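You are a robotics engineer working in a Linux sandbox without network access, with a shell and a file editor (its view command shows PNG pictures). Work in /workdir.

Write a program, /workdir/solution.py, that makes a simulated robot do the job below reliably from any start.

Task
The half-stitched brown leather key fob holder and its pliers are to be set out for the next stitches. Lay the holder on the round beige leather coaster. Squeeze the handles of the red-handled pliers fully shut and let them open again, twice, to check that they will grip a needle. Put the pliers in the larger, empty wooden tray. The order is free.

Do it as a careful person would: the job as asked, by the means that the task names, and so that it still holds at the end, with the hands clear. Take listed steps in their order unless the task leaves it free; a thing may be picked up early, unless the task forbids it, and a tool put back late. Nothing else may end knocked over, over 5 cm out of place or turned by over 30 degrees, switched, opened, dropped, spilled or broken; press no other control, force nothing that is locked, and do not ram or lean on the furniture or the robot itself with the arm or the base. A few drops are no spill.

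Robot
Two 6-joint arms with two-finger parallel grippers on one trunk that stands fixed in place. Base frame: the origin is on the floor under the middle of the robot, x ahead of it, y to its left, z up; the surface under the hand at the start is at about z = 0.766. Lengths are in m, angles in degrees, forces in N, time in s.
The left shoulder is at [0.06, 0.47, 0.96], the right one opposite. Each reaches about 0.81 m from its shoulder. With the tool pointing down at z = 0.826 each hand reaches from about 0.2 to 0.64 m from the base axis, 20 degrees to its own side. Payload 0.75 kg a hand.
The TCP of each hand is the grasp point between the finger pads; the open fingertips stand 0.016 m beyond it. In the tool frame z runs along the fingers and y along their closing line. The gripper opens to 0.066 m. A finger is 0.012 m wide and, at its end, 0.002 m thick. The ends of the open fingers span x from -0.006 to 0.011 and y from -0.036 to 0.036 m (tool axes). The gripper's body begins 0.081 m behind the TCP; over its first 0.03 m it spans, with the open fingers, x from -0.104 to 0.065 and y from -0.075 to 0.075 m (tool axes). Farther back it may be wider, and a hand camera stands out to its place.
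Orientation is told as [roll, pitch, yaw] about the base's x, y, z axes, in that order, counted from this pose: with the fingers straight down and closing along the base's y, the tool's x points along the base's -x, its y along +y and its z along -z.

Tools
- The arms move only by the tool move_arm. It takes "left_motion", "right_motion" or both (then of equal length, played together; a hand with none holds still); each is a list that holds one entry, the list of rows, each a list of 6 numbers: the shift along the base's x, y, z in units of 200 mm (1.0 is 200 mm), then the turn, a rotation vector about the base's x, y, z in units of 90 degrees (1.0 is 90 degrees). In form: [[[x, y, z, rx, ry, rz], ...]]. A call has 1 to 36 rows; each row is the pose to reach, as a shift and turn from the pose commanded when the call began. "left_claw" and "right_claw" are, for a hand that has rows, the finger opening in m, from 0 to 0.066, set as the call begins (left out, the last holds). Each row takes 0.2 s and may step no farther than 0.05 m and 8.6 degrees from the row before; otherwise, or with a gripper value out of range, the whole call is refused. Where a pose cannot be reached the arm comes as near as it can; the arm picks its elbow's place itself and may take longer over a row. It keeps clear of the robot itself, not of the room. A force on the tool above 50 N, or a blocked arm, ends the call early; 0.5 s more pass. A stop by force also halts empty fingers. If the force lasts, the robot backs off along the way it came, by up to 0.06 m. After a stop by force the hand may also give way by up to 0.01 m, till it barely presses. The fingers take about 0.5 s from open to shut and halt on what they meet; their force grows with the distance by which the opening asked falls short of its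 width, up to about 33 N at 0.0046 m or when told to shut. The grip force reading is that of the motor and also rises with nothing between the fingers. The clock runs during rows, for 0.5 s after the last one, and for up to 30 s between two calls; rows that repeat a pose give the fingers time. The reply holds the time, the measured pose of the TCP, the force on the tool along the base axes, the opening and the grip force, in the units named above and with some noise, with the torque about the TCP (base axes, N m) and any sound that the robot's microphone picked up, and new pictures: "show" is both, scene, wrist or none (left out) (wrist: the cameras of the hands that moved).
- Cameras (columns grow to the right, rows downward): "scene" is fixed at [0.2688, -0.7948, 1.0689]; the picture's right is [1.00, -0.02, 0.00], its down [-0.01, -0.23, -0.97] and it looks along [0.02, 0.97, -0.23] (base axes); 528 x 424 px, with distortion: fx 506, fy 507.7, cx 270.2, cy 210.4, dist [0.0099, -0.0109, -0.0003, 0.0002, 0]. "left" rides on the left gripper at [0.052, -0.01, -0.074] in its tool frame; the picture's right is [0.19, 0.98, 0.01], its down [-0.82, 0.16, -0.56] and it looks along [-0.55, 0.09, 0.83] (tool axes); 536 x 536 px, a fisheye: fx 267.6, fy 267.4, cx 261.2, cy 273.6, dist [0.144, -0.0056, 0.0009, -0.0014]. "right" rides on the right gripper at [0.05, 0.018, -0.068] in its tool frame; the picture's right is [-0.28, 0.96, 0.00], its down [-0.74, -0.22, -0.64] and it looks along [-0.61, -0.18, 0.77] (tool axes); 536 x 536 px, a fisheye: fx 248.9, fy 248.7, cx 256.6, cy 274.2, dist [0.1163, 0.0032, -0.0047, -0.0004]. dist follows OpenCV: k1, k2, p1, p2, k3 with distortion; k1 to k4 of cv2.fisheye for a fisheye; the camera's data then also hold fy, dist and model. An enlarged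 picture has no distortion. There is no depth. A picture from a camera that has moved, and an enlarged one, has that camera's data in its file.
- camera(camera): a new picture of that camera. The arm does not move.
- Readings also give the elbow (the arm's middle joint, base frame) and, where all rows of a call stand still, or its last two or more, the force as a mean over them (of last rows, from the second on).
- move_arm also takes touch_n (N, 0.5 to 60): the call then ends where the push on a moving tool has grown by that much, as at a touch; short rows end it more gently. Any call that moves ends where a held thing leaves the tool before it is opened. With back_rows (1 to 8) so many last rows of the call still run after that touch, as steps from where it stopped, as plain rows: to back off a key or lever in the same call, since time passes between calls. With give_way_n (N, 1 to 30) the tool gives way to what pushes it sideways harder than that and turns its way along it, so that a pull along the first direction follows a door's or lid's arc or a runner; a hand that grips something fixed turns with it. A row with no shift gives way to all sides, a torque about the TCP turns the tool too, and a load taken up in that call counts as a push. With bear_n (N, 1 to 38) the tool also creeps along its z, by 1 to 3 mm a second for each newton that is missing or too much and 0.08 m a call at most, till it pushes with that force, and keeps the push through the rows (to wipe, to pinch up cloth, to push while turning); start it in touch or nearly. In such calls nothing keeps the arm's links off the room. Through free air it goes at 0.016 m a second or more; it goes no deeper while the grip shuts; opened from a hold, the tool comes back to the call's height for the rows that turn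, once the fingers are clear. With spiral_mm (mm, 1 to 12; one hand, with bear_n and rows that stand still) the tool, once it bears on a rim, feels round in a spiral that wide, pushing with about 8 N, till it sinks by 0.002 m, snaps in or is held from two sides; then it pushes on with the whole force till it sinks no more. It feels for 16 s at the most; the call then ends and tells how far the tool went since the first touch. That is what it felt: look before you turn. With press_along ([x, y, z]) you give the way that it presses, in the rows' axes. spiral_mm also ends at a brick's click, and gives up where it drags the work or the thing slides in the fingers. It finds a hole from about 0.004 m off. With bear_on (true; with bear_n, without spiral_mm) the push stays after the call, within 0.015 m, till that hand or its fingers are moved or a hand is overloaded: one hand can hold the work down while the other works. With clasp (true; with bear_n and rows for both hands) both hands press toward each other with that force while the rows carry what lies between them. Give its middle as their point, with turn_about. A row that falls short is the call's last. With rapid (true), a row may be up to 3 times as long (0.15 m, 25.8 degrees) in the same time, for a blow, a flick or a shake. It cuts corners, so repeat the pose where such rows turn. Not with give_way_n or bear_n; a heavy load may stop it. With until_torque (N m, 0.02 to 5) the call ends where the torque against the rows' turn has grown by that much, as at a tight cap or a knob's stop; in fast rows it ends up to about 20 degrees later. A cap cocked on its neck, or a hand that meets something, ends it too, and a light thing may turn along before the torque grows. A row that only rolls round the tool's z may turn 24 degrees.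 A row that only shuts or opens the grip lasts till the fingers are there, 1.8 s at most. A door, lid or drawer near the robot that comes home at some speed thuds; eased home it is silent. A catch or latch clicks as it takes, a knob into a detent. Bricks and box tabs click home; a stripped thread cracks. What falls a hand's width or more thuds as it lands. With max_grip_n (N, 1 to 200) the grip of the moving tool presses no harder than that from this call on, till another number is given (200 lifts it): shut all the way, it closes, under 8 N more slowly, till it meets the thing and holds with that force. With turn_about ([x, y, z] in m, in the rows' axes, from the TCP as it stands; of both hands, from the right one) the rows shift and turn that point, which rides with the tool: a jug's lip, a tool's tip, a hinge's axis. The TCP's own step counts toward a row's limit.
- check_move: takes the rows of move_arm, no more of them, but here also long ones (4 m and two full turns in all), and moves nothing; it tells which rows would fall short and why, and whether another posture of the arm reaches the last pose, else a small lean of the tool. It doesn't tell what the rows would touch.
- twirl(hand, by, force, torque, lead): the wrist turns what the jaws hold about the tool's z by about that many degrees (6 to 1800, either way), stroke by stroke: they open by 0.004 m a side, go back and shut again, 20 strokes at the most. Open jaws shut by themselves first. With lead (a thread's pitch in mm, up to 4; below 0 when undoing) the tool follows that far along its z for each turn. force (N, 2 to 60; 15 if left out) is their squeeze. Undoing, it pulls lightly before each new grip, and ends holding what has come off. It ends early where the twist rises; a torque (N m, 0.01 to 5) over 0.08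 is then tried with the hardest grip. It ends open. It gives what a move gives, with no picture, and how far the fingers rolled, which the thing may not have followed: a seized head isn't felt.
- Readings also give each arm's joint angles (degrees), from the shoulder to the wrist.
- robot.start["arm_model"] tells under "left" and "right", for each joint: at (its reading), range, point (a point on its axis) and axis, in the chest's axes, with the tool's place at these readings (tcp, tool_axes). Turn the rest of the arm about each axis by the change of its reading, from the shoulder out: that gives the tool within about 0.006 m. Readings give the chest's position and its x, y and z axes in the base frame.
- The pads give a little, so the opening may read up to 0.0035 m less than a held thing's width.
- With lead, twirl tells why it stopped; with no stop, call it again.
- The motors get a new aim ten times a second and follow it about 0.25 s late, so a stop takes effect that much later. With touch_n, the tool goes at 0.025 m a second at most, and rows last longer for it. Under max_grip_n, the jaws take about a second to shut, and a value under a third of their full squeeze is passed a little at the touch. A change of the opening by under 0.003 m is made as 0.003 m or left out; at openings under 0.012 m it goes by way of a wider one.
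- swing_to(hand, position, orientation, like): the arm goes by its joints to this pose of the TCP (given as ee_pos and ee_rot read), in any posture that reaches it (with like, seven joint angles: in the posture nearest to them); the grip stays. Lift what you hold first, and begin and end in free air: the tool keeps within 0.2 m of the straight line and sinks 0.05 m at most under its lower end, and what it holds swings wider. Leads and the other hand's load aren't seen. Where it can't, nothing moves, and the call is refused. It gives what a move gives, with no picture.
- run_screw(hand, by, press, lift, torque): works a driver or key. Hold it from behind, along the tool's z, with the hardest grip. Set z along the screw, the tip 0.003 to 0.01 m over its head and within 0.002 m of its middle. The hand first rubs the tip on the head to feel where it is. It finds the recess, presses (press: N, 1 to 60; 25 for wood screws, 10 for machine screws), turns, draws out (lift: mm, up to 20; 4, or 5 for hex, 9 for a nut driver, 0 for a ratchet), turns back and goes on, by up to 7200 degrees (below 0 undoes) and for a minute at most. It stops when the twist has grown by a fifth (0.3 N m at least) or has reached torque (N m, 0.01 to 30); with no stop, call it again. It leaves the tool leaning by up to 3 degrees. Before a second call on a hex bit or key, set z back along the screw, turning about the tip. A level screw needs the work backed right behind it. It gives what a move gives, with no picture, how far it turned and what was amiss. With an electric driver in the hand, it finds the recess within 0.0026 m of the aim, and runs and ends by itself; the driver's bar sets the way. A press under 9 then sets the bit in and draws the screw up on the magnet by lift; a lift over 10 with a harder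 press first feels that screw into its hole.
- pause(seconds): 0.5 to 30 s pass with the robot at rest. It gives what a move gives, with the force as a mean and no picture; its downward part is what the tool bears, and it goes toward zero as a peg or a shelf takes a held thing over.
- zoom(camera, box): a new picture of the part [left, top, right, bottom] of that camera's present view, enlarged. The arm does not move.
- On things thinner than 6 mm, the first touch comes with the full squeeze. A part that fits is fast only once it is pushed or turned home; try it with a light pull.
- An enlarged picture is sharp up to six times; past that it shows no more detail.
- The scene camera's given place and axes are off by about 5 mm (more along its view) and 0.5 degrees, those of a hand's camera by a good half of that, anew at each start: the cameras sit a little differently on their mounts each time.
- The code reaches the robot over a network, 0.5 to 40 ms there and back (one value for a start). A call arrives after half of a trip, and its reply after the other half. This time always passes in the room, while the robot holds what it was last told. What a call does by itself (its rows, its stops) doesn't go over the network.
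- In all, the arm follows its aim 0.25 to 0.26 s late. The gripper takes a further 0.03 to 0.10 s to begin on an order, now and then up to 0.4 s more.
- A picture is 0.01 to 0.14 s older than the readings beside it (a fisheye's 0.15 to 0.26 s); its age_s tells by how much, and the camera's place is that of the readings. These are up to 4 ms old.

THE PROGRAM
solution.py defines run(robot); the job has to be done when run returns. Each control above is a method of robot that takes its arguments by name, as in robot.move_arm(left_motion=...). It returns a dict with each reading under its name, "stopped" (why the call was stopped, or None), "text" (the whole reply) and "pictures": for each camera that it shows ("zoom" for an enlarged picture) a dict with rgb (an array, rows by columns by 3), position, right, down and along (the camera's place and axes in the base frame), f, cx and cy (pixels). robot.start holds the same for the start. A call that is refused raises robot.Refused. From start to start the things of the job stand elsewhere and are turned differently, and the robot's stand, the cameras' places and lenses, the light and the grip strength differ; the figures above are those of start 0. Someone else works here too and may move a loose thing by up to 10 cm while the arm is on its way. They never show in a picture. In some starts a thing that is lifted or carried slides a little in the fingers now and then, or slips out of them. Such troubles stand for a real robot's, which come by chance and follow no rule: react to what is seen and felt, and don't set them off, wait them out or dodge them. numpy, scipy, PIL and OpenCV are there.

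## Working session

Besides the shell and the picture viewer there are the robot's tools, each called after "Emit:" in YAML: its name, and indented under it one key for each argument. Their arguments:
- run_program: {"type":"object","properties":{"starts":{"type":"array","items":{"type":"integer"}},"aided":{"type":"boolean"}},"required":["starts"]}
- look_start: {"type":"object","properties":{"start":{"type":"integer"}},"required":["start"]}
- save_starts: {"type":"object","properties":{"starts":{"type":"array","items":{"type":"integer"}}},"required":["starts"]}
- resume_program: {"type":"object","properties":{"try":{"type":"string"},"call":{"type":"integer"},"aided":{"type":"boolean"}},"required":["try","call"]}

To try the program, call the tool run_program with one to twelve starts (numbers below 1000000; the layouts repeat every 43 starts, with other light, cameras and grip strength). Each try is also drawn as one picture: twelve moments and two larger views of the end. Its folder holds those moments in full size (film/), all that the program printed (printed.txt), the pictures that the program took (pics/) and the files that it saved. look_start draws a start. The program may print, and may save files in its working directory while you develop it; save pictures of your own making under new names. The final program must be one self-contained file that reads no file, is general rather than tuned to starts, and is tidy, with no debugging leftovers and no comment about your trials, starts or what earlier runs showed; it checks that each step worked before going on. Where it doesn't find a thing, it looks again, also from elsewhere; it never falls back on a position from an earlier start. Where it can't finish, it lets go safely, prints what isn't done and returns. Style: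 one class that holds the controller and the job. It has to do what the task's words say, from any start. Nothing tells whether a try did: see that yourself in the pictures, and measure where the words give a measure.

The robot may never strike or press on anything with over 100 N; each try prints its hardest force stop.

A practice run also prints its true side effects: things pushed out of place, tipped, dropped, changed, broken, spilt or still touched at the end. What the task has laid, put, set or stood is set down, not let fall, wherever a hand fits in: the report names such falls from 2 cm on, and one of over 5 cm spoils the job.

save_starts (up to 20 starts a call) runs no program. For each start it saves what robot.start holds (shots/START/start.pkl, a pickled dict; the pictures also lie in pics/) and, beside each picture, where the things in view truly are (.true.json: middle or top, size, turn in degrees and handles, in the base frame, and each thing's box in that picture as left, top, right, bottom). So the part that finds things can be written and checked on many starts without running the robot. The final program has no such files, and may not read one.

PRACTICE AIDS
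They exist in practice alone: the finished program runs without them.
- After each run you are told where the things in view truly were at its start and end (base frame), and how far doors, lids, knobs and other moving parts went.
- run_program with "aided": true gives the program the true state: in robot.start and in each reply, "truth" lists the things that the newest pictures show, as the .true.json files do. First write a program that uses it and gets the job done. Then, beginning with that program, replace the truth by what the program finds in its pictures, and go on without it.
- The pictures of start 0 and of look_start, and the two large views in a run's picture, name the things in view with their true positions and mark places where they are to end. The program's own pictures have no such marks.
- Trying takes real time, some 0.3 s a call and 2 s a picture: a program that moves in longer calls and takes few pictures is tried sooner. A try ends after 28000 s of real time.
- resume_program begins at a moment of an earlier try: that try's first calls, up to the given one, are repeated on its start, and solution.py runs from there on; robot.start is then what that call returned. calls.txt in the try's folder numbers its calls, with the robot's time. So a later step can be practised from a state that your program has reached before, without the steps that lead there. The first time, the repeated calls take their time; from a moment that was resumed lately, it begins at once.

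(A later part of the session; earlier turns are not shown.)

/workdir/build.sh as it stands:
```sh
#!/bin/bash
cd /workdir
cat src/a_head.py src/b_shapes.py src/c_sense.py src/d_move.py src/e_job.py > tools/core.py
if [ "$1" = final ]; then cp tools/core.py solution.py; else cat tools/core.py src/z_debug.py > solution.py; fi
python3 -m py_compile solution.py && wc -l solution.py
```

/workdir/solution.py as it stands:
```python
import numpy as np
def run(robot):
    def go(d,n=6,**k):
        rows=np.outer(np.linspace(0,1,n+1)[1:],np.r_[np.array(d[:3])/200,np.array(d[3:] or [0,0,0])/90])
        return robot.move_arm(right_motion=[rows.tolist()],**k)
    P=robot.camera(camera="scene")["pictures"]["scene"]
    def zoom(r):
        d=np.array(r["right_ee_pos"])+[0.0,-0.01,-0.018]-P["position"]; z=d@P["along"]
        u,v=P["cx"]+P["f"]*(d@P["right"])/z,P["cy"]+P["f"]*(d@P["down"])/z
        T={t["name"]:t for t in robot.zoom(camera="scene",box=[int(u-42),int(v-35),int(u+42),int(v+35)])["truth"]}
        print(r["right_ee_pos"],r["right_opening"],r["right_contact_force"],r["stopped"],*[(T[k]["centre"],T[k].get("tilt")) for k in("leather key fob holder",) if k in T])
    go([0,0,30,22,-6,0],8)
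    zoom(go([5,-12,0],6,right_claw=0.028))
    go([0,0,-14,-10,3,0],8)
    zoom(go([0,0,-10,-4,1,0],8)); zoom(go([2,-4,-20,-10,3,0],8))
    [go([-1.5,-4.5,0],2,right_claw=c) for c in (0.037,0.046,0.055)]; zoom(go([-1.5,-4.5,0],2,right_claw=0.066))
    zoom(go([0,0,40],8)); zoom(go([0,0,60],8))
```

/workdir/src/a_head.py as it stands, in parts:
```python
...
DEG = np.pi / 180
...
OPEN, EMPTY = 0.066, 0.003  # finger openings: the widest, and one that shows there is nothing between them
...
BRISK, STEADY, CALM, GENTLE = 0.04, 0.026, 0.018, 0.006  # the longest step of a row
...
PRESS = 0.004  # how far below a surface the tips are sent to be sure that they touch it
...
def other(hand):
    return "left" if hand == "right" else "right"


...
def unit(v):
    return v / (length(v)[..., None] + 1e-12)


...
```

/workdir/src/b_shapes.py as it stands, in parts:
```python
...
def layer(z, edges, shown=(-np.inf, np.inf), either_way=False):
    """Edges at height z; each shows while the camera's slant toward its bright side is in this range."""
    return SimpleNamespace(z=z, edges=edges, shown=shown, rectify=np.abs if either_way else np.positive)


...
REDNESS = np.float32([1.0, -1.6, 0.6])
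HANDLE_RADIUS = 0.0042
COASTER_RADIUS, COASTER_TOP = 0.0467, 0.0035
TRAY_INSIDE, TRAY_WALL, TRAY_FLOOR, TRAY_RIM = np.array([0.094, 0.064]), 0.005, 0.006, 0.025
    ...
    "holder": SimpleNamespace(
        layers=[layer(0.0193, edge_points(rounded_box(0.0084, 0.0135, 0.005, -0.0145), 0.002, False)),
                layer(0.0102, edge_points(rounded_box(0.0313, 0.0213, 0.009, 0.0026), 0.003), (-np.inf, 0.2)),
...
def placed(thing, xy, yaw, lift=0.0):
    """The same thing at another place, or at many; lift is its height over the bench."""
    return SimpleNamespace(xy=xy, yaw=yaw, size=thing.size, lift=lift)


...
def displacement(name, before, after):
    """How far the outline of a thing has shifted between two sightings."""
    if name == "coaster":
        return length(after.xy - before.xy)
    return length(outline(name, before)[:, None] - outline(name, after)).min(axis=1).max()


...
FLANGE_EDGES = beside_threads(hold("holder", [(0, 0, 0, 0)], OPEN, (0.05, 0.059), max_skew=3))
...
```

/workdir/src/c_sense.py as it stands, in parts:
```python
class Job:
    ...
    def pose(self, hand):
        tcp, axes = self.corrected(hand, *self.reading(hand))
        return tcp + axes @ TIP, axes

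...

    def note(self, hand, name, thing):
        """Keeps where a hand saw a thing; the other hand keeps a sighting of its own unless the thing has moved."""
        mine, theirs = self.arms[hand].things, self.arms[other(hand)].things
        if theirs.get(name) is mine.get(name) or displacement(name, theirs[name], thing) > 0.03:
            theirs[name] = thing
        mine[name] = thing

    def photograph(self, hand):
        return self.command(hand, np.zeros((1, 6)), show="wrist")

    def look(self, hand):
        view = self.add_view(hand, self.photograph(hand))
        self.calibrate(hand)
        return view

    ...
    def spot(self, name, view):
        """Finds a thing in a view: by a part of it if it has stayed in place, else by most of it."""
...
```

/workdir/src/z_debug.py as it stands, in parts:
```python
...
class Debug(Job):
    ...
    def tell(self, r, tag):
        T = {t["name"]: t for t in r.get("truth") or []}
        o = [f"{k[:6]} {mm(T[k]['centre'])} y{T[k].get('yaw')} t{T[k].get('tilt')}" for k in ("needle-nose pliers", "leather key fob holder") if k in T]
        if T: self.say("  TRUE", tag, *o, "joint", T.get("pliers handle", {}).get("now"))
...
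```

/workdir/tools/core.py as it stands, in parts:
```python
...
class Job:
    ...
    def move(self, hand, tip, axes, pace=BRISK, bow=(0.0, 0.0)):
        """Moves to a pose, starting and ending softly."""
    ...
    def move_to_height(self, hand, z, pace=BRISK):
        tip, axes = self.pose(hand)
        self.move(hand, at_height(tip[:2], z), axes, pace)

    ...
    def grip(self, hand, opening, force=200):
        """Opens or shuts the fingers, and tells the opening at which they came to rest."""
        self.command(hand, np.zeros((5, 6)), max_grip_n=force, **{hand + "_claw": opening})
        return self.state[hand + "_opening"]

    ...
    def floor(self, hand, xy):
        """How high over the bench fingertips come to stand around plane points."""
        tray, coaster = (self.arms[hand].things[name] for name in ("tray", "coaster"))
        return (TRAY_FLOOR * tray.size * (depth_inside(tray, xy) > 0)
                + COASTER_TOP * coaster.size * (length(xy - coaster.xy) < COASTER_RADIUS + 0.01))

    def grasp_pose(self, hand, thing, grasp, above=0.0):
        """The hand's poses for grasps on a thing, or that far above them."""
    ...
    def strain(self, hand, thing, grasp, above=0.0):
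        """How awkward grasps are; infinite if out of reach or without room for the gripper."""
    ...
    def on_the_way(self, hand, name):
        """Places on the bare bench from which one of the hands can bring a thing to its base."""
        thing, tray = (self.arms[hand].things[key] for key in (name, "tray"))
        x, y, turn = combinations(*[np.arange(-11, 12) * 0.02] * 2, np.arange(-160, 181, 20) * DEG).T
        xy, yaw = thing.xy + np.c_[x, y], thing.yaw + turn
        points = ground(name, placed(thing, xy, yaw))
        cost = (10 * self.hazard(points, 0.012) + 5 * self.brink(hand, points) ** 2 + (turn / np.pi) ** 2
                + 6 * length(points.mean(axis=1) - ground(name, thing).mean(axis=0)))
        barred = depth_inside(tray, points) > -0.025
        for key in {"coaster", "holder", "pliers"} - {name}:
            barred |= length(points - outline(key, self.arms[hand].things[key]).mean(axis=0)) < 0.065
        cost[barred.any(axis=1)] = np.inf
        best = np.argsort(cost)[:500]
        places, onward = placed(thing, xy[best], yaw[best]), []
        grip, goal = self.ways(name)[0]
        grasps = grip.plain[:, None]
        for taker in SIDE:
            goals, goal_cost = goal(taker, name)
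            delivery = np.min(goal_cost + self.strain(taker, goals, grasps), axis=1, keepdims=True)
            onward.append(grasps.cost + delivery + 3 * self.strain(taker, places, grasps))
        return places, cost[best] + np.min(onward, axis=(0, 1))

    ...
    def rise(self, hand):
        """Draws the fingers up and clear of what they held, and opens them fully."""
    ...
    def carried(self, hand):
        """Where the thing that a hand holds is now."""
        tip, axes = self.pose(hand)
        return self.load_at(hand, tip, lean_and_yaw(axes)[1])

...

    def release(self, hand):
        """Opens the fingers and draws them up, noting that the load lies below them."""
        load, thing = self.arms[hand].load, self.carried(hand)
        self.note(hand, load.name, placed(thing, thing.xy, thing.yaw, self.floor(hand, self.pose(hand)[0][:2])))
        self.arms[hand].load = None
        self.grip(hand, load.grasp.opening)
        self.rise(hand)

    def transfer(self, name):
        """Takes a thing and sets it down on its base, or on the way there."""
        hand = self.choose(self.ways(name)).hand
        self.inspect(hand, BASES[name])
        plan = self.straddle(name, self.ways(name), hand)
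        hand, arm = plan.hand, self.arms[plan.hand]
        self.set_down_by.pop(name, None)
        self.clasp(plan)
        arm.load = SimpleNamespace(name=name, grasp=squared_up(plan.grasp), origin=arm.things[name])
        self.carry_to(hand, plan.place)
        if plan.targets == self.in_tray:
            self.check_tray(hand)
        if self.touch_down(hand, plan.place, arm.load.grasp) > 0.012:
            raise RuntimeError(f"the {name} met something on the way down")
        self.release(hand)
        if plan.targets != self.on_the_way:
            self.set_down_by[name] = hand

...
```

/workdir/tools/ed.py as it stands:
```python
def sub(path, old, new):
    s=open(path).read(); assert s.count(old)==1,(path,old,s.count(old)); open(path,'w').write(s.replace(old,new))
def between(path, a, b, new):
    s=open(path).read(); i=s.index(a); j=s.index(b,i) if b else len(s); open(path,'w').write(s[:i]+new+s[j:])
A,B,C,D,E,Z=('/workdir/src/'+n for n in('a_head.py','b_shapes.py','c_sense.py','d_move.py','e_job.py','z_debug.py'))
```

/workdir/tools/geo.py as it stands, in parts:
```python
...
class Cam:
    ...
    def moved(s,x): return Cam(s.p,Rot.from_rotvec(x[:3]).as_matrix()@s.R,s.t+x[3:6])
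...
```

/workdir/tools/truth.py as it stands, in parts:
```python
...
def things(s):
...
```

```bash
cd /workdir && cat tools/offplan.py; cat tools/roots.py | head -60; grep -n "plan\|TROUBLE\|touch\|grip" runs/010_start16/log.txt | cut -c1-200 | head -90
```

```text
import sys,time,pickle,json; sys.path.insert(0,'/workdir/tools')
from off1 import *
from truth import things
def alltall(s):
    o={}
    for c in ('scene','left','right'):
        for t in json.load(open(f'/workdir/shots/{s}/pics/000_{c}.true.json'))['things']:
            if t['name'] in('lid','clamp jaw','clamp screw'): o[t['name']+str(t['centre'])]=t
    return list(o.values())
def job(s):
    d=pickle.load(open(f'shots/{s}/start.pkl','rb')); T=things(s); J=Job(SimpleNamespace(start=d))
    for a in J.arms.values():
        a.bench=T[NAMES['holder']]['foot_top_z'][0]
        for n in NAMES:
            xy,yaw,sz=truth_of(T,n); a.things[n]=SimpleNamespace(xy=xy,yaw=np.float64(yaw),size=sz,lift=0.0)
    J.room=np.ones((660,1080))
    return J
def clearance(J,hand,pose,tall):
    arm=J.arms[hand]; tip,ax=pose; p=J.posture(hand,tip-ax@TIP,ax); w=tip-ax@TIP-arm.hand*ax[:,2]
    e=arm.shoulder+arm.upper*np.r_[np.sin(p.lean)*heading(p.waist),np.cos(p.lean)]
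    t=np.linspace(0,1,30)[:,None]; P=np.r_[arm.shoulder+t*(e-arm.shoulder),e+t*(w-e),w+t*(tip-w)]; H=tip+BODY@ax.T; best=1
    for o in tall:
        c=np.array(o['centre']); top=c[2]+(0.01 if o['name']=='lid' else 0.035)
        for Q,r in ((P,0.035),(H,0.0)):
            best=min(best,(np.hypot(np.maximum(length(Q[:,:2]-c[:2])-0.025,0),np.maximum(Q[:,2]-top,0))-r).min())
    return round(best*1000)
if __name__=='__main__':
  for s in range(20):
    J=job(s); o=[]; t=time.time(); tall=alltall(s)
    for name,ways in (('pliers',J.ways('pliers')),('pliers',[(BOTH_HANDLES,J.in_place)]),('holder',J.ways('holder'))):
      for k in range(3):
        try: p=J.choose(ways)
        except LookupError: o.append('NONE'); break
        th=J.arms[p.hand].things[name]
        cl=min(clearance(J,p.hand,J.grasp_pose(p.hand,x,g),tall) for x,g in ((th,p.grasp),(p.place,squared_up(p.grasp))))
        o.append(f"{name[0]}:{p.hand[0]} {np.round(np.r_[p.grasp.x*1000*DEG,p.grasp.yaw,p.grasp.skew,p.grasp.pitch,p.grasp.roll]/DEG).astype(int).tolist()} c{p.cost:.1f} turn{wrap(p.place.yaw-th.yaw)/DEG:.0f} cl{cl}")
        for a in J.arms.values(): a.things[name]=p.place
        if p.targets!=J.on_the_way: break
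        o[-1]+=f' RELAY {length(p.place.xy-th.xy):.2f}'
    print(s,' | '.join(o).replace(', ',','),round(time.time()-t,1))
import sys; sys.path.insert(0,'/workdir/tools')
from dbg import *
ims=[]
for d in sys.argv[1:]:
    J,S=loadrun(d); S=[s for s in S if s['name']=='holder' and s['ok'] and len(s['views'])==1]; P=[]
    for sp in S:
        a=J.arms[sp['hand']]; a.errors=sp['errors']; a.bench=sp['bench']; t=sp['thing']
        im,sl,z=patch(J,a.views[sp['views'][0]],t.xy,t.yaw,t.size,0.002+t.lift,0.06,0.0003)
        P.append((z+0.12*length(sl),im,sp['n']))
    _,im,n=min(P,key=lambda p:p[0]); im=(255*(im/255.)**0.6).astype(np.uint8)
    overlay(im,np.array([[x,y] for x in np.arange(-3,4)*0.01 for y in(-0.0275,0.0275)]),0.06,0.0003); overlay(im,np.zeros((1,2)),0.06,0.0003,(0,0,255))
    ims.append((im,f'{d} {n}'))
sheet(ims,'/workdir/view/a.png',4,(400,400))
29:[30 t56] plan pliers right [-40.  18. -16.   0.   0.   0.] 0.93 in_tray xy [ 360.  -161.5] yaw -5.8 size 0.951 lift 0.0
35:[33 t91] plan pliers right [-40.  18. -16.   0.   0.   0.] 1.07 in_tray xy [ 370.5 -154.4] yaw -4.5 size 0.951 lift 0.0
40:[36 t99] plan pliers right [-40.  18. -16.   0.   0.   0.] 1.07 in_tray xy [ 370.5 -154.4] yaw -4.5 size 0.951 lift 0.0
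47:[41 t108] grip right 26.0 -> 26.0 0.1 tip [285.3  27.   30.8]
50:[44 t112] touch -0.1
51:[45 t114] grip right 0.0 -> 6.5 24.0 tip [287.2  31.7   0.1]
66:[52 t125] touch -0.7
67:[53 t127] grip right 26.0 -> 25.6 0.0 tip [ 334.7 -132.2    5.1]
70:[56 t132] grip right 66.0 -> 65.5 0.1 tip [ 334.9 -133.2  111.7]
76:[59 t138] plan pliers right [-60.   0.   0.   0.   0.   0.] 0.26 in_place xy [ 371.8 -153.5] yaw -4.0 size 0.951 lift 0.0
81:[62 t144] plan pliers right [-60.   0.   0.   0.   0.   0.] 0.25 in_place xy [ 371.2 -152.9] yaw -3.9 size 0.951 lift 0.0
90:[69 t155] touch -0.1
91:[70 t157] grip right 0.0 -> 37.4 24.0 tip [ 313.1 -148.     5.9]
93:[72 t159] grip right 66.0 -> 65.9 0.1 tip [ 313.2 -147.9    5.9]
96:[74 t162] grip right 0.0 -> 37.4 24.2 tip [ 314.1 -147.9    6.2]
98:[76 t164] grip right 66.0 -> 65.9 0.0 tip [ 314.3 -147.1    6.3]
103:[79 t168] plan holder right [ 2.  0.  0.  0. 45.  0.] 6.48 on_the_way xy [530.1  52.9] yaw 18.5 size 0.938 lift 0.0
108:[82 t176] plan holder right [ 2.  0.  0.  0. 45.  0.] 6.49 on_the_way xy [530.1  52.9] yaw 18.5 size 0.938 lift 0.0
113:[85 t182] plan holder right [ 2.  0.  0.  0. 45.  0.] 6.72 on_the_way xy [530.8  51.6] yaw 18.7 size 0.932 lift 0.0
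122:[92 t194] touch -1.5
123:[93 t196] grip right 0.0 -> 52.1 23.8 tip [536.2  71.9   2.4]
144:[104 t210] touch 3.8
145:[105 t211] grip right 66.0 -> 65.9 0.1 tip [535.5  55.1   8.8]
148:[107 t215] plan holder right [ 2.  0.  0.  0. 45.  3.] 7.15 on_the_way xy [533.3  54.6] yaw 18.3 size 0.948 lift 0.0
153:[110 t222] plan holder right [ 2.  0.  0.  0. 45.  3.] 7.16 on_the_way xy [533.3  54.6] yaw 18.3 size 0.948 lift 0.0
158:[113 t230] plan holder right [ 2.  0.  0.  0. 45.  3.] 7.05 on_the_way xy [531.2  56.6] yaw 18.6 size 0.941 lift 0.0
169:[122 t245] touch -0.1
170:[123 t246] grip right 0.0 -> 51.9 24.3 tip [534.4  56.9   3.4]
184:[130 t255] touch -0.3
185:[131 t256] grip right 66.0 -> 65.9 0.0 tip [534.2  56.4   4.4]
188:[133 t260] plan holder right [ 2.  0.  0.  3. 45.  3.] 7.24 on_the_way xy [532.5  55.9] yaw 17.0 size 0.955 lift 0.0
193:[136 t267] plan holder right [ 2.  0.  0.  3. 45.  3.] 7.24 on_the_way xy [532.5  55.9] yaw 17.0 size 0.955 lift 0.0
198:[139 t275] plan holder right [ 2.  0.  0.  0. 45.  3.] 7.07 on_the_way xy [531.  57.] yaw 19.4 size 0.935 lift 0.0
209:[148 t290] touch -0.8
210:[149 t292] grip right 0.0 -> 51.9 24.3 tip [532.4  60.3   3. ]
222:[155 t298] touch -0.3
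223:[156 t300] grip right 66.0 -> 65.9 0.1 tip [538.2  58.3   4.2]
226:[158 t304] plan holder right [ 2.  0.  0.  3. 45.  3.] 9.0 on_the_way xy [395.8  37.8] yaw 17.6 size 0.952 lift 0.0
231:[161 t311] plan holder right [ 2.  0.  0.  3. 45.  3.] 9.0 on_the_way xy [395.8  37.8] yaw 17.6 size 0.952 lift 0.0
236:[164 t318] plan holder right [ 2.  0.  0.  0. 45.  3.] 7.07 on_the_way xy [535.7  58.6] yaw 20.4 size 0.931 lift 0.0
247:[173 t333] touch -0.3
248:[174 t335] grip right 0.0 -> 52.1 24.1 tip [538.1  57.8   2.8]
260:[180 t342] touch 0.9
261:[181 t343] grip right 66.0 -> 65.9 0.1 tip [541.1  61.1   8.7]
264:[183 t347] plan holder right [ 2.  0.  0.  3. 45.  3.] 9.81 on_the_way xy [398.2  19.8] yaw 18.5 size 0.951 lift 0.0
269:[186 t354] plan holder right [ 2.  0.  0.  3. 45.  3.] 9.81 on_the_way xy [398.2  19.8] yaw 18.5 size 0.951 lift 0.0
274:[189 t362] plan holder right [ 2.  0.  0.  3. 45.  3.] 8.39 on_the_way xy [378.9  42.5] yaw -17.0 size 0.940 lift 0.0
286:[200 t378] touch 0.4
287:[201 t380] grip right 0.0 -> 51.7 23.9 tip [544.5  59.8   4.5]
299:[207 t389] touch 2.7
300:[208 t392] grip right 66.0 -> 65.5 0.1 tip [380.5  45.1   6.2]
303:[210 t395] plan holder left [2. 0. 0. 0. 0. 0.] 0.61 on_coaster xy [315.4 213.2] yaw -18.2 size 0.945 lift 0.0
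310:[215 t407] plan holder left [2. 0. 0. 0. 0. 0.] 0.62 on_coaster xy [314.2 214. ] yaw -18.2 size 0.945 lift 0.0
385:[305 t597] TROUBLE not found: holder
395:[310 t614] plan holder left [2. 0. 0. 0. 0. 0.] 0.62 on_coaster xy [314.2 214. ] yaw -18.2 size 0.945 lift 0.0
402:[315 t627] plan holder left [2. 0. 0. 0. 0. 0.] 0.62 on_coaster xy [314.4 214.1] yaw -18.2 size 0.945 lift 0.0
477:[405 t816] TROUBLE not found: holder
```

```bash
cd /workdir && cat runs/014_start16/printed.txt; cat runs/013_start16/printed.txt; tail -8 runs/013_start16/solution.py; cat tools/zooms.py; sed -n 1,40p tools/dbg.py; sed -n 286,312p runs/010_start16/log.txt | cut -c1-200
```

```text
[0.3782, 0.037, 0.7914] 0.0275 [5.9, 21.6, -9.1] None ([0.392, 0.05, 0.762], 14)
[0.3817, 0.0394, 0.79] 0.0275 [-6.4, -22.5, 4.9] None ([0.393, 0.045, 0.76], 9)
[0.3853, 0.0437, 0.7881] 0.0279 [-7.9, -18.9, 13.9] None ([0.393, 0.042, 0.758], 0)
[0.3784, 0.0248, 0.7721] 0.0659 [7.8, 25.6, 0.0] None ([0.388, 0.03, 0.764], 21)
[0.3753, 0.0151, 0.7879] 0.0655 [5.1, 15.6, -9.2] None ([0.385, 0.018, 0.758], 0)
[0.3757, 0.0137, 0.8451] 0.0655 [-0.1, -1.2, -8.3] None ([0.385, 0.018, 0.758], 0)
[0.3784, 0.0364, 0.7917] 0.0275 [5.8, 21.3, -9.0] None ([0.392, 0.049, 0.762], 15)
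[0.3804, 0.0403, 0.7997] 0.0275 [-6.1, -20.6, 5.6] None ([0.393, 0.049, 0.765], 25)
[0.3813, 0.0397, 0.7899] 0.0275 [-6.7, -22.4, 4.9] None ([0.393, 0.044, 0.76], 9)
[0.3821, 0.04, 0.7889] 0.0657 [-1.3, -2.8, 3.8] None ([0.387, 0.025, 0.758], 2)
[0.3809, 0.0367, 0.8071] 0.0657 [8.4, 23.0, -10.5] None ([0.386, 0.023, 0.767], 29)
[0.3815, 0.0366, 0.8616] 0.0657 [0.1, -0.7, -9.2] None ([0.38, 0.004, 0.808], 96)
        T={t["name"]:t for t in robot.zoom(camera="scene",box=[int(u-42),int(v-35),int(u+42),int(v+35)])["truth"]}
        print(r["right_ee_pos"],r["right_opening"],r["right_contact_force"],r["stopped"],*[(T[k]["centre"],T[k].get("tilt")) for k in("leather key fob holder",) if k in T])
    go([0,0,30,22,-6,0],8)
    zoom(go([5,-12,0],6,right_claw=0.028))
    zoom(go([0,0,-14,-10,3,0],8))
    zoom(go([0,0,-10,-4,1,0],8))
    zoom(go([0,0,0],6,right_claw=0.066))
    zoom(go([0,0,40],8)); zoom(go([0,0,60],8))
from PIL import Image
import numpy as np,glob,sys
F=sorted(glob.glob(f'runs/{sys.argv[1]}/pics/*zoom*.png'))
ims=[np.array(Image.open(f).convert('RGB').resize((480,400),Image.LANCZOS)) for f in F]
ims+= [ims[0]*0]*(-len(ims)%3)
Image.fromarray((255*(np.vstack([np.hstack(ims[k:k+3]) for k in range(0,len(ims),3)])/255.)**0.55).astype(np.uint8)).save('view/a.png')
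import sys,pickle; sys.path.insert(0,'/workdir/tools')
from off3 import *
def loadrun(d):
    arms,spots=pickle.load(open(f'/workdir/runs/{d}/job.pkl','rb')); J=Job.__new__(Job); J.arms=arms
    for a in arms.values():
        for v in a.views: v.tones=np.log(v.picture['rgb']+np.float32(10)); v.clear=v.clear.astype(np.float32)
    return J,spots
def show(J,sp,half=None,px=400,thing=None):
    a=J.arms[sp['hand']]; a.errors=sp['errors']; a.bench=sp['bench']; t=thing or sp['thing']; sh=SHAPES[sp['name']]; V=[a.views[k] for k in sp['views']]
    half=half or {'tray':0.15,'pliers':0.11}.get(sp['name'],0.08); step=2*half/px; part=sh.layers[0]
    im=mosaic(J,V,t.xy,half,step,t.lift+part.z*t.size); im=(255*(im/255.)**0.7).astype(np.uint8)
    overlay(im,t.size*turned(part.edges[:,:2],t.yaw),half,step,(0,255,0) if sp['ok'] else (0,128,255))
    return im,f"{sp['n']} {sp['name']} {sp['hand']} n{len(V)} {t.score:.2f} s{t.size:.2f}"
if __name__=='__main__':
    name=sys.argv[1]; ims=[]
    for d in sys.argv[2:]:
        d,*n=d.split(':'); J,S=loadrun(d)
        for sp in S:
            if name in(sp['name'],'all') and (not n or str(sp['n']) in n[0].split(',')):
                im,l=show(J,sp); ims.append((im,d+' '+l))
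    sheet(ims,'/workdir/view/a.png',4,(400,400))
[200 t378] touch 0.4
[201 t380] grip right 0.0 -> 51.7 23.9 tip [544.5  59.8   4.5]
[201 t380]   TRUE shut needle [ 355. -163.  757.] y0.0 t0 leathe [547.  54. 758.] y-156.0 t1 joint 11.0
[202 t380] route [15.  0.] False
[203 t382]   TRUE held needle [ 355. -163.  757.] y0.0 t0 leathe [547.  54. 772.] y-156.0 t2 joint 11.0
[203 t382]   move right [544.5  59.8  22.5] err [-0.   0.  -4.5] [-0.2  0.4  0. ] F [15.5, 23.2, -11.7] open 51.4 str 580.6
[204 t385]   TRUE held needle [ 355. -163.  757.] y0.0 t0 leathe [381.  38. 774.] y162.0 t1 joint 11.0
[204 t385]   move right [380.7  42.   22.5] err [-1.8 -1.3 -0.4] [-1.6 -0.7  0.7] F [-7.4, -28.0, 4.5] open 51.4 str 578.8
[205 t387]   TRUE held needle [ 355. -163.  757.] y0.0 t0 leathe [383.  39. 767.] y162.0 t1 joint 11.0
[205 t387]   move right [380.7  42.   16.5] err [ 0.5 -0.2 -2.1] [-0.2  0.2 -0.1] F [-9.6, -25.3, 5.8] open 51.4 str 580.2
[206 t388]   TRUE held needle [ 355. -163.  757.] y0.0 t0 leathe [383.  42. 758.] y162.0 t2 joint 11.0
[206 t388]   move right [380.7  42.   -0.5] err [-0.3  3.   6.7] [ 0.4 -0.5  0.3] F [-7.1, -22.8, 10.2] open 51.4 str 580.6
[207 t389]   TRUE held needle [ 355. -163.  757.] y0.0 t0 leathe [383.  42. 758.] y162.0 t2 joint 11.0
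[207 t389] touch 2.7
[208 t392] grip right 66.0 -> 65.5 0.1 tip [380.5  45.1   6.2]
[209 t394]   move right [380.5  45.1  50. ] err [ 0.5  2.6 -3.3] [0.5 0.3 0. ] F [8.9, 25.5, -8.9] open 65.5 str 579.8
[210 t395]   move right [381.   47.7 110. ] err [ 1.2 -0.3 -1.6] [-0.3 -0.2 -0.2] F [2.9, 8.6, -7.7] open 65.5 str 582.9
[210 t395] plan holder left [2. 0. 0. 0. 0. 0.] 0.61 on_coaster xy [315.4 213.2] yaw -18.2 size 0.945 lift 0.0
[211 t397]   move right [382.2  47.4 202.3] err [1.  0.3 6.5] [ 0.2 -0.1 -0. ] F [-8.8, -30.9, -4.5] open 65.5 str 598.9
[212 t402]   move right [ 270.  -420.   202.3] err [ 1.2  0.5 13.3] [ 1.3  0.6 -1.3] F [10.9, 4.0, -0.4] open 65.5 str 312.9
[213 t405]   move left [287.2 241.5 201. ] err [-0.8  2.4 -0.9] [0.5 0.4 0.1] F [-8.2, 9.7, -2.9] open 65.9 str 384.8
[214 t406]   move left [287.2 241.5 150. ] err [-0.8  1.2 -1.2] [-0.  -0.2 -0.2] F [1.0, -2.0, 6.4] open 65.9 str 358.8
[215 t407]   cal left 990 [-0.1  0.3 -2.8  1.1  0.7  0.1 -0.1 -0.2] 746.0 mount [ 52.3 -18.9 -75.1]
[215 t407] same coaster left 1 xy [314.2 214. ] yaw 0.8 size 0.946 lift 0.0 score 0.98/0.98 seen 1.00 []
[215 t407] plan holder left [2. 0. 0. 0. 0. 0.] 0.62 on_coaster xy [314.2 214. ] yaw -18.2 size 0.945 lift 0.0
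[216 t410]   move left [380.6  45.2 148.7] err [-0.2  1.6 -8.7] [ 0.9  0.3 -0.4] F [-13.6, 18.5, -2.7] open 65.9 str 555.7
[217 t412]   move left [380.6  45.2 110. ] err [0.1 0.5 0.7] [ 0.2 -0.1  0.3] F [2.7, -1.8, 5.2] open 65.9 str 547.1
```

```bash
cd /workdir && PYTHONPATH=tools python3 - <<'EOF'
from ed import *
between(C,'    def note(self','    def photograph','''    def note(self, hand, name, thing):
        """Keeps where a hand saw a thing; the other hand keeps a sighting of its own unless the thing has moved."""
        thing.witness = hand
        theirs = self.arms[other(hand)].things.get(name, thing)
        if theirs.witness == hand or displacement(name, theirs, thing) > 0.03:
            self.arms[other(hand)].things[name] = thing
        self.arms[hand].things[name] = thing

''')
between(E,'    def release(self','    def transfer','''    def shed_threads(self, hand, grasp):
        """Lifts the open fingers a little; if the holder follows on a thread, pins it down and spreads them."""
        for _ in range(3):
            self.move_to_height(hand, self.arms[hand].bench + 0.05, 0.012)
            if self.spot("holder", self.look(hand)):
                break
            holder, pin = self.arms[hand].things["holder"], grasp.copy()
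            pin.x, pin.y, pin.height = 0.012, -0.015, HOLDER_TOP * holder.size
            self.grip(hand, 0.02)
            for above in (0.013, -2 * PRESS):
                self.move(hand, *self.grasp_pose(hand, holder, pin, above), GENTLE)
            self.grip(hand, OPEN)

    def release(self, hand):
        """Opens the fingers and draws them up, noting for both hands that the load lies below them."""
        load, thing = self.arms[hand].load, self.carried(hand)
        del self.arms[other(hand)].things[load.name]
        self.note(hand, load.name, placed(thing, thing.xy, thing.yaw, self.floor(hand, self.pose(hand)[0][:2])))
        self.arms[hand].load = None
        self.grip(hand, load.grasp.opening)
        if load.name == "holder":
            self.shed_threads(hand, load.grasp)
        self.rise(hand)

''')
sub(E,'''            onward.append(grasps.cost + delivery + 3 * self.strain(taker, places, grasps))
''','''            astray = placed(thing, places.xy + 0.02 * unit(places.xy - self.arms[taker].shoulder[:2]), places.yaw)
            pickup = 3 * self.strain(taker, places, grasps) + np.minimum(self.strain(taker, astray, grasps), 5)
            onward.append(grasps.cost + pickup + delivery)
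''')
sub(B,'''HANDLE_RADIUS = 0.0042
''','''HANDLE_RADIUS, HOLDER_TOP = 0.0042, 0.0193
''')
sub(B,'layer(0.0193, edge','layer(HOLDER_TOP, edge')
EOF
cat > src/y_resume.py <<'EOF'
def run(robot):
    global PEEK
    PEEK = True
    job = Debug.__new__(Debug); job.log = open("log.txt", "w"); job.n = 0; job.spots = []; job.joints = []; job.last = []; job.path = None
    job.robot = robot; job.state = dict(robot.start); job.arms, _ = pickle.load(open("/workdir/runs/010_start16/job.pkl", "rb"))
    job.calibrate = lambda hand: None
    for a in job.arms.values():
        a.views = []
        for t in a.things.values(): t.witness = "left"
    g = FLANGE_EDGES.grasps; g = g[(g.skew == 0) & (g.yaw == 0) & np.isclose(g.pitch, 45 * DEG) & np.isclose(g.roll, 3 * DEG)][0].copy(); g.x = 0.002
    arm = job.arms["right"]; arm.things["holder"].size = 0.945
    arm.load = SimpleNamespace(name="holder", grasp=g, origin=arm.things["holder"])
    P = robot.camera(camera="scene")["pictures"]["scene"]
    def zoom(r):
        d=np.array(r["right_ee_pos"])+[0.0,-0.01,-0.018]-P["position"]; z=d@P["along"]
        u,v=P["cx"]+P["f"]*(d@P["right"])/z,P["cy"]+P["f"]*(d@P["down"])/z
        job.tell(robot.zoom(camera="scene",box=[int(u-42),int(v-35),int(u+42),int(v+35)]), "zoom")
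    cmd = job.command
    def command(hand, rows, **o):
        r = cmd(hand, rows, **o)
        if len(rows) > 1: zoom(r)
        return r
    job.command = command
    try: job.release("right")
    except Exception: print(traceback.format_exc()[-900:])
EOF
./build.sh && cat src/y_resume.py >> solution.py; grep -o '"leather key fob holder".\{0,300\}' shots/16/pics/000_scene.true.json | head -1; python3 -c "
import json
for t in json.load(open('shots/16/pics/000_scene.true.json'))['things']:
    if 'holder' in t['name']: print(t)"
```

```text
1304 solution.py
"leather key fob holder", "centre": [0.537, 0.067, 0.758], "size": [0.076, 0.056, 0.022], "yaw": -142.0, "tilt": 0, "foot_top_z": [0.747, 0.769], "box": [421, 269, 480, 297]}, {"name": "leather coaster blank", "centre": [0.326, 0.22, 0.749], "size": [0.089, 0.089, 0.003], "yaw": 152.0, "tilt": 0, "foot_top_z": [0.747, 0.75
{'name': 'leather key fob holder', 'centre': [0.537, 0.067, 0.758], 'size': [0.076, 0.056, 0.022], 'yaw': -142.0, 'tilt': 0, 'foot_top_z': [0.747, 0.769], 'box': [421, 269, 480, 297]}
```

Emit:
resume_program:
  try: "010_start16"
  call: 208
  aided: true

```text
start 16: the program ran to its end; ended at 431 s after 40 calls; force stops 0; side effects: none; picture: runs/015_start16/film.png
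truly, at the start (base frame, m): leather key fob holder middle [0.537, 0.067, 0.758], turned -142.0 degrees; leather coaster blank middle [0.326, 0.22, 0.749], turned 152.0 degrees; pliers handle middle [0.296, 0.023, 0.751], turned to 11.0 degrees (shut 11.0, open 0.0); needle-nose pliers middle [0.31, 0.004, 0.751], turned 16.0 degrees; finished work tray middle [0.351, -0.154, 0.759], turned 175.0 degrees; broken needle point middle [0.416, 0.193, 0.747], turned -36.0 degrees; spare harness needle middle [0.432, 0.196, 0.747], turned -28.0 degrees; thread burner button middle [0.492, -0.192, 0.763], slid to -0.0 (shut 0.0, open 0.002); thread burner middle [0.49, -0.18, 0.755], turned -82.0 degrees; spare harness needle middle [0.432, 0.117, 0.747], turned -95.0 degrees; clamp screw middle [0.478, 0.341, 0.825], turned to 0.0 degrees (shut 0.0, open 720.0); spare harness needle middle [0.47, 0.128, 0.747], turned -121.0 degrees; opened needle packet middle [0.476, 0.269, 0.748], its own corners [[0.438, 0.295, 0.747], [0.454, 0.23, 0.747], [0.513, 0.244, 0.747], [0.498, 0.309, 0.747]], 100% lying open; bone folder middle [0.519, 0.202, 0.75], turned -19.0 degrees; harness needle middle [0.544, -0.046, 0.747], turned 125.0 degrees; car key fob unlock button middle [0.522, 0.064, 0.762], slid to -0.0 (shut 0.0, open 0.001)
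truly, at the end (base frame, m): leather key fob holder middle [0.393, 0.03, 0.758], turned -173.0 degrees; leather coaster blank middle [0.326, 0.22, 0.749], turned 152.0 degrees; pliers handle middle [0.347, -0.14, 0.757], turned to 11.0 degrees (shut 11.0, open 0.0); needle-nose pliers middle [0.355, -0.163, 0.757], turned 0.0 degrees; finished work tray middle [0.353, -0.151, 0.759], turned 175.0 degrees; car key fob lock button middle [0.38, 0.022, 0.762], slid to -0.0 (shut 0.0, open 0.001); car key fob unlock button middle [0.378, 0.035, 0.762], slid to -0.0 (shut 0.0, open 0.001); car key fob middle [0.396, 0.031, 0.756], turned -172.0 degrees; thread tail middle [0.428, 0.005, 0.748]; waxed thread middle [0.426, -0.031, 0.749]; spare harness needle middle [0.432, 0.117, 0.747], turned -95.0 degrees; spare harness needle middle [0.47, 0.128, 0.747], turned -121.0 degrees; waxed thread middle [0.535, 0.011, 0.755]; broken needle point middle [0.416, 0.193, 0.747], turned -36.0 degrees; spare harness needle middle [0.432, 0.196, 0.747], turned -28.0 degrees; clamp jaw middle [0.471, 0.413, 0.827], slid to 0.0 (shut 0.0, open 0.007)
truly, parts that move: pliers handle turns from 11 (shut) to 0 (open) degrees: 11 at the start, 11 to 11 on the way, 11 at the end; thread burner button slides from 0 (shut) to 2 (open) mm: -0 at the start, -0 to -0 on the way, -0 at the end; clamp screw turns from 0 (shut) to 720 (open) degrees: 0 at the start, 0 to 0 on the way, 0 at the end; car key fob unlock button slides from 0 (shut) to 1 (open) mm: -0 at the start, -0 to -0 on the way, -0 at the end; clamp jaw slides from 0 (shut) to 7 (open) mm: 0 at the start, 0 to 0 on the way, 0 at the end; car key fob lock button slides from 0 (shut) to 1 (open) mm: -0 at the start, -0 to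 -0 on the way, -0 at the end
```

```bash
cd /workdir && cat runs/015_start16/printed.txt; cut -c1-200 runs/015_start16/log.txt | sed 's/needle \[[^]]*\] y0.0 t0//'; python3 tools/zooms.py 015_start16
```

```text
[1 t393]   TRUE zoom  leathe [384.  39. 758.] y170.0 t1 joint 11.0
[1 t393] grip right 66.0 -> 65.5 0.2 tip [380.6  44.8   5.9]
[2 t396]   TRUE zoom  leathe [380.  29. 773.] y177.0 t52 joint 11.0
[2 t396]   move right [380.6  44.8  50. ] err [ 1.6  2.9 -1.1] [ 0.8 -0.2  0. ] F [7.9, 22.8, -8.1] open 65.5 str 579.0
[3 t396]   not confirmed holder xy [383.1  46.8] yaw 7.8 size 1.042 lift 0.0 score 0.19/0.19 seen 1.00
[3 t396] MISS holder right 1 xy [387.8  18.8] yaw 122.7 size 0.930 lift 0.0 score 0.44/0.44 seen 1.00 [0.4, 0.4, 0.36]
[4 t399]   TRUE zoom  leathe [385.  44. 775.] y-175.0 t68 joint 11.0
[4 t399] grip right 20.0 -> 20.4 0.1 tip [381.9  47.3  50.7]
[5 t401]   TRUE zoom  leathe [387.  37. 767.] y-177.0 t31 joint 11.0
[5 t401]   move right [385.1  28.4  34.8] err [ 0.   0.3 -0.1] [-0.   0.4  0.3] F [8.0, 27.6, -7.2] open 20.4 str 569.8
[6 t404]   TRUE zoom  leathe [389.  35. 763.] y-176.0 t21 joint 11.0
[6 t404]   move right [385.1  28.4  13.8] err [ 2.2  2.  14.8] [ 0.7 -0.8  0.2] F [-3.6, -7.5, 10.9] open 21.2 str 570.2
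[7 t405]   TRUE zoom  leathe [384.  17. 758.] y175.0 t2 joint 11.0
[7 t405] grip right 66.0 -> 65.9 0.1 tip [384.6  29.6  15.9]
[8 t407]   TRUE zoom  leathe [383.  13. 771.] y177.0 t45 joint 11.0
[8 t407]   move right [384.6  29.6  50. ] err [ 0.6 -1.5 -4.7] [-0.8 -0.2 -0.2] F [5.5, 13.4, -9.3] open 65.9 str 570.1
[9 t408]   not confirmed holder xy [380.9  43.8] yaw -21.0 size 0.930 lift 0.0 score 0.13/0.13 seen 1.00
[9 t408] MISS holder right 1 xy [384.1  29.2] yaw 47.1 size 0.985 lift 0.0 score 0.37/0.37 seen 1.00 [0.36, 0.0, 0.0]
[10 t411]   TRUE zoom  leathe [388.  32. 774.] y-171.0 t58 joint 11.0
[10 t411] grip right 20.0 -> 19.7 0.0 tip [385.6  28.8  50. ]
[11 t412]   TRUE zoom  leathe [389.  35. 768.] y-175.0 t33 joint 11.0
[11 t412]   move right [385.1  28.4  34.8] err [ 1.4 -0.9  1.8] [ 0.3 -0.2  0.1] F [-5.2, -16.4, 5.0] open 19.7 str 568.4
[12 t415]   TRUE zoom  leathe [392.  31. 758.] y-173.0 t1 joint 11.0
[12 t415]   move right [385.1  28.4  13.8] err [1.3 4.8 8.6] [ 0.9 -0.4  0.2] F [-7.0, -24.1, 9.4] open 19.7 str 572.4
[13 t416]   TRUE zoom  leathe [392.  29. 758.] y-173.0 t1 joint 11.0
[13 t416] grip right 66.0 -> 65.7 0.0 tip [384.7  31.2  14.9]
[14 t418]   TRUE zoom  leathe [392.  29. 758.] y-173.0 t1 joint 11.0
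[14 t418]   move right [384.7  31.2  50. ] err [ 0.4  0.7 -4.3] [ 0.  -0.   0.1] F [8.0, 23.2, -8.1] open 65.7 str 571.3
[15 t419]   not confirmed holder xy [375.5  49. ] yaw -13.7 size 0.947 lift 0.0 score 0.09/0.09 seen 1.00
[15 t419] MISS holder right 1 xy [386.6  33.3] yaw 7.1 size 0.986 lift 0.0 score 0.44/0.44 seen 1.00 [0.37, 0.35, 0.33]
[16 t422]   TRUE zoom  leathe [392.  29. 758.] y-173.0 t1 joint 11.0
[16 t422] grip right 20.0 -> 20.4 0.0 tip [384.5  31.3  45.5]
[17 t424]   TRUE zoom  leathe [392.  29. 758.] y-173.0 t1 joint 11.0
[17 t424]   move right [385.1  28.4  34.8] err [-0.2 -1.5  0.2] [-0.1  0.2  0.6] F [0.1, 5.9, 4.5] open 20.4 str 567.4
[18 t426]   TRUE zoom  leathe [393.  31. 758.] y-173.0 t1 joint 11.0
[18 t426]   move right [385.1  28.4  13.8] err [1.4 3.8 8.7] [ 0.9 -0.9  0.4] F [-5.5, -17.8, 10.8] open 20.2 str 570.9
[19 t428]   TRUE zoom  leathe [393.  30. 758.] y-173.0 t1 joint 11.0
[19 t428] grip right 66.0 -> 65.9 0.0 tip [384.4  29.5  13. ]
[20 t429]   TRUE zoom  leathe [393.  30. 758.] y-173.0 t1 joint 11.0
[20 t429]   move right [384.4  29.5  50. ] err [1.2 1.5 0.3] [0.2 0.  0. ] F [9.3, 27.0, -8.2] open 65.9 str 570.4
[21 t431]   TRUE zoom  leathe [393.  30. 758.] y-173.0 t1 joint 11.0
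[21 t431]   move right [385.6  31.  110. ] err [ 2.2 -0.5 -2.7] [-0.5 -0.2 -0.2] F [0.0, -2.8, -7.4] open 65.9 str 574.1
```

```bash
cd /workdir && grep -h "same holder\|not confirmed holder" runs/00[89]*/log.txt runs/010*/log.txt | sed 's/.*\(same\|not confirmed\) holder.*score [0-9.-]*\/\([0-9.-]*\) seen \([0-9.]*\).*/\1 \2 \3/' | sort -k1,1 -k2,3 | tr '\n' ';' | cut -c1-2500
```

```text
not confirmed 0.00 0.49;not confirmed 0.00 1.00;not confirmed 0.00 1.00;not confirmed 0.00 1.00;not confirmed 0.00 1.00;not confirmed 0.00 1.00;not confirmed 0.00 1.00;not confirmed 0.00 1.00;not confirmed 0.00 1.00;not confirmed 0.00 1.00;not confirmed 0.08 0.93;not confirmed 0.11 1.00;not confirmed 0.26 0.88;not confirmed 0.26 0.90;not confirmed 0.36 1.00;not confirmed 0.57 1.00;not confirmed 0.57 1.00;not confirmed 0.58 1.00;not confirmed 0.86 1.00;same 0.58 1.00;same 0.60 1.00;same 0.61 1.00;same 0.61 1.00;same 0.63 1.00;same 0.64 1.00;same 0.64 1.00;same 0.64 1.00;same 0.66 1.00;same 0.66 1.00;same 0.66 1.00;same 0.66 1.00;same 0.67 1.00;same 0.67 1.00;same 0.68 1.00;same 0.68 1.00;same 0.68 1.00;same 0.68 1.00;same 0.69 1.00;same 0.69 1.00;same 0.69 1.00;same 0.69 1.00;same 0.70 1.00;same 0.71 1.00;same 0.72 1.00;same 0.72 1.00;same 0.72 1.00;same 0.72 1.00;same 0.72 1.00;same 0.72 1.00;same 0.73 1.00;same 0.73 1.00;same 0.73 1.00;same 0.73 1.00;same 0.73 1.00;same 0.73 1.00;same 0.73 1.00;same 0.74 0.95;same 0.74 1.00;same 0.74 1.00;same 0.74 1.00;same 0.74 1.00;same 0.74 1.00;same 0.75 1.00;same 0.75 1.00;same 0.75 1.00;same 0.75 1.00;same 0.75 1.00;same 0.75 1.00;same 0.75 1.00;same 0.75 1.00;same 0.75 1.00;same 0.75 1.00;same 0.75 1.00;same 0.75 1.00;same 0.75 1.00;same 0.75 1.00;same 0.76 0.99;same 0.76 1.00;same 0.76 1.00;same 0.76 1.00;same 0.76 1.00;same 0.76 1.00;same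 0.76 1.00;same 0.76 1.00;same 0.77 1.00;same 0.77 1.00;same 0.77 1.00;same 0.78 0.92;same 0.78 1.00;same 0.78 1.00;same 0.78 1.00;same 0.78 1.00;same 0.78 1.00;same 0.78 1.00;same 0.79 0.93;same 0.79 1.00;same 0.79 1.00;same 0.79 1.00;same 0.79 1.00;same 0.79 1.00;same 0.80 0.75;same 0.80 0.82;same 0.80 0.97;same 0.80 1.00;same 0.80 1.00;same 0.80 1.00;same 0.80 1.00;same 0.80 1.00;same 0.80 1.00;same 0.80 1.00;same 0.81 0.82;same 0.81 0.86;same 0.81 0.88;same 0.81 0.96;same 0.81 1.00;same 0.81 1.00;same 0.81 1.00;same 0.81 1.00;same 0.81 1.00;same 0.82 0.87;same 0.82 0.90;same 0.82 0.93;same 0.82 0.95;same 0.82 1.00;same 0.82 1.00;same 0.82 1.00;same 0.82 1.00;same 0.82 1.00;same 0.82 1.00;same 0.82 1.00;same 0.83 0.93;same 0.83 0.97;same 0.83 1.00;same 0.83 1.00;same 0.83 1.00;same 0.83 1.00;same 0.83 1.00;same 0.84 1.00;same 0.84 1.00;same 0.84 1.00;same 0.84 1.00;same 0.84 1.00;same 0.84 1.00;same 0.85 1.00;same 0.86 1.00;same 0.86 1.00;same 0.86 1.00;
```

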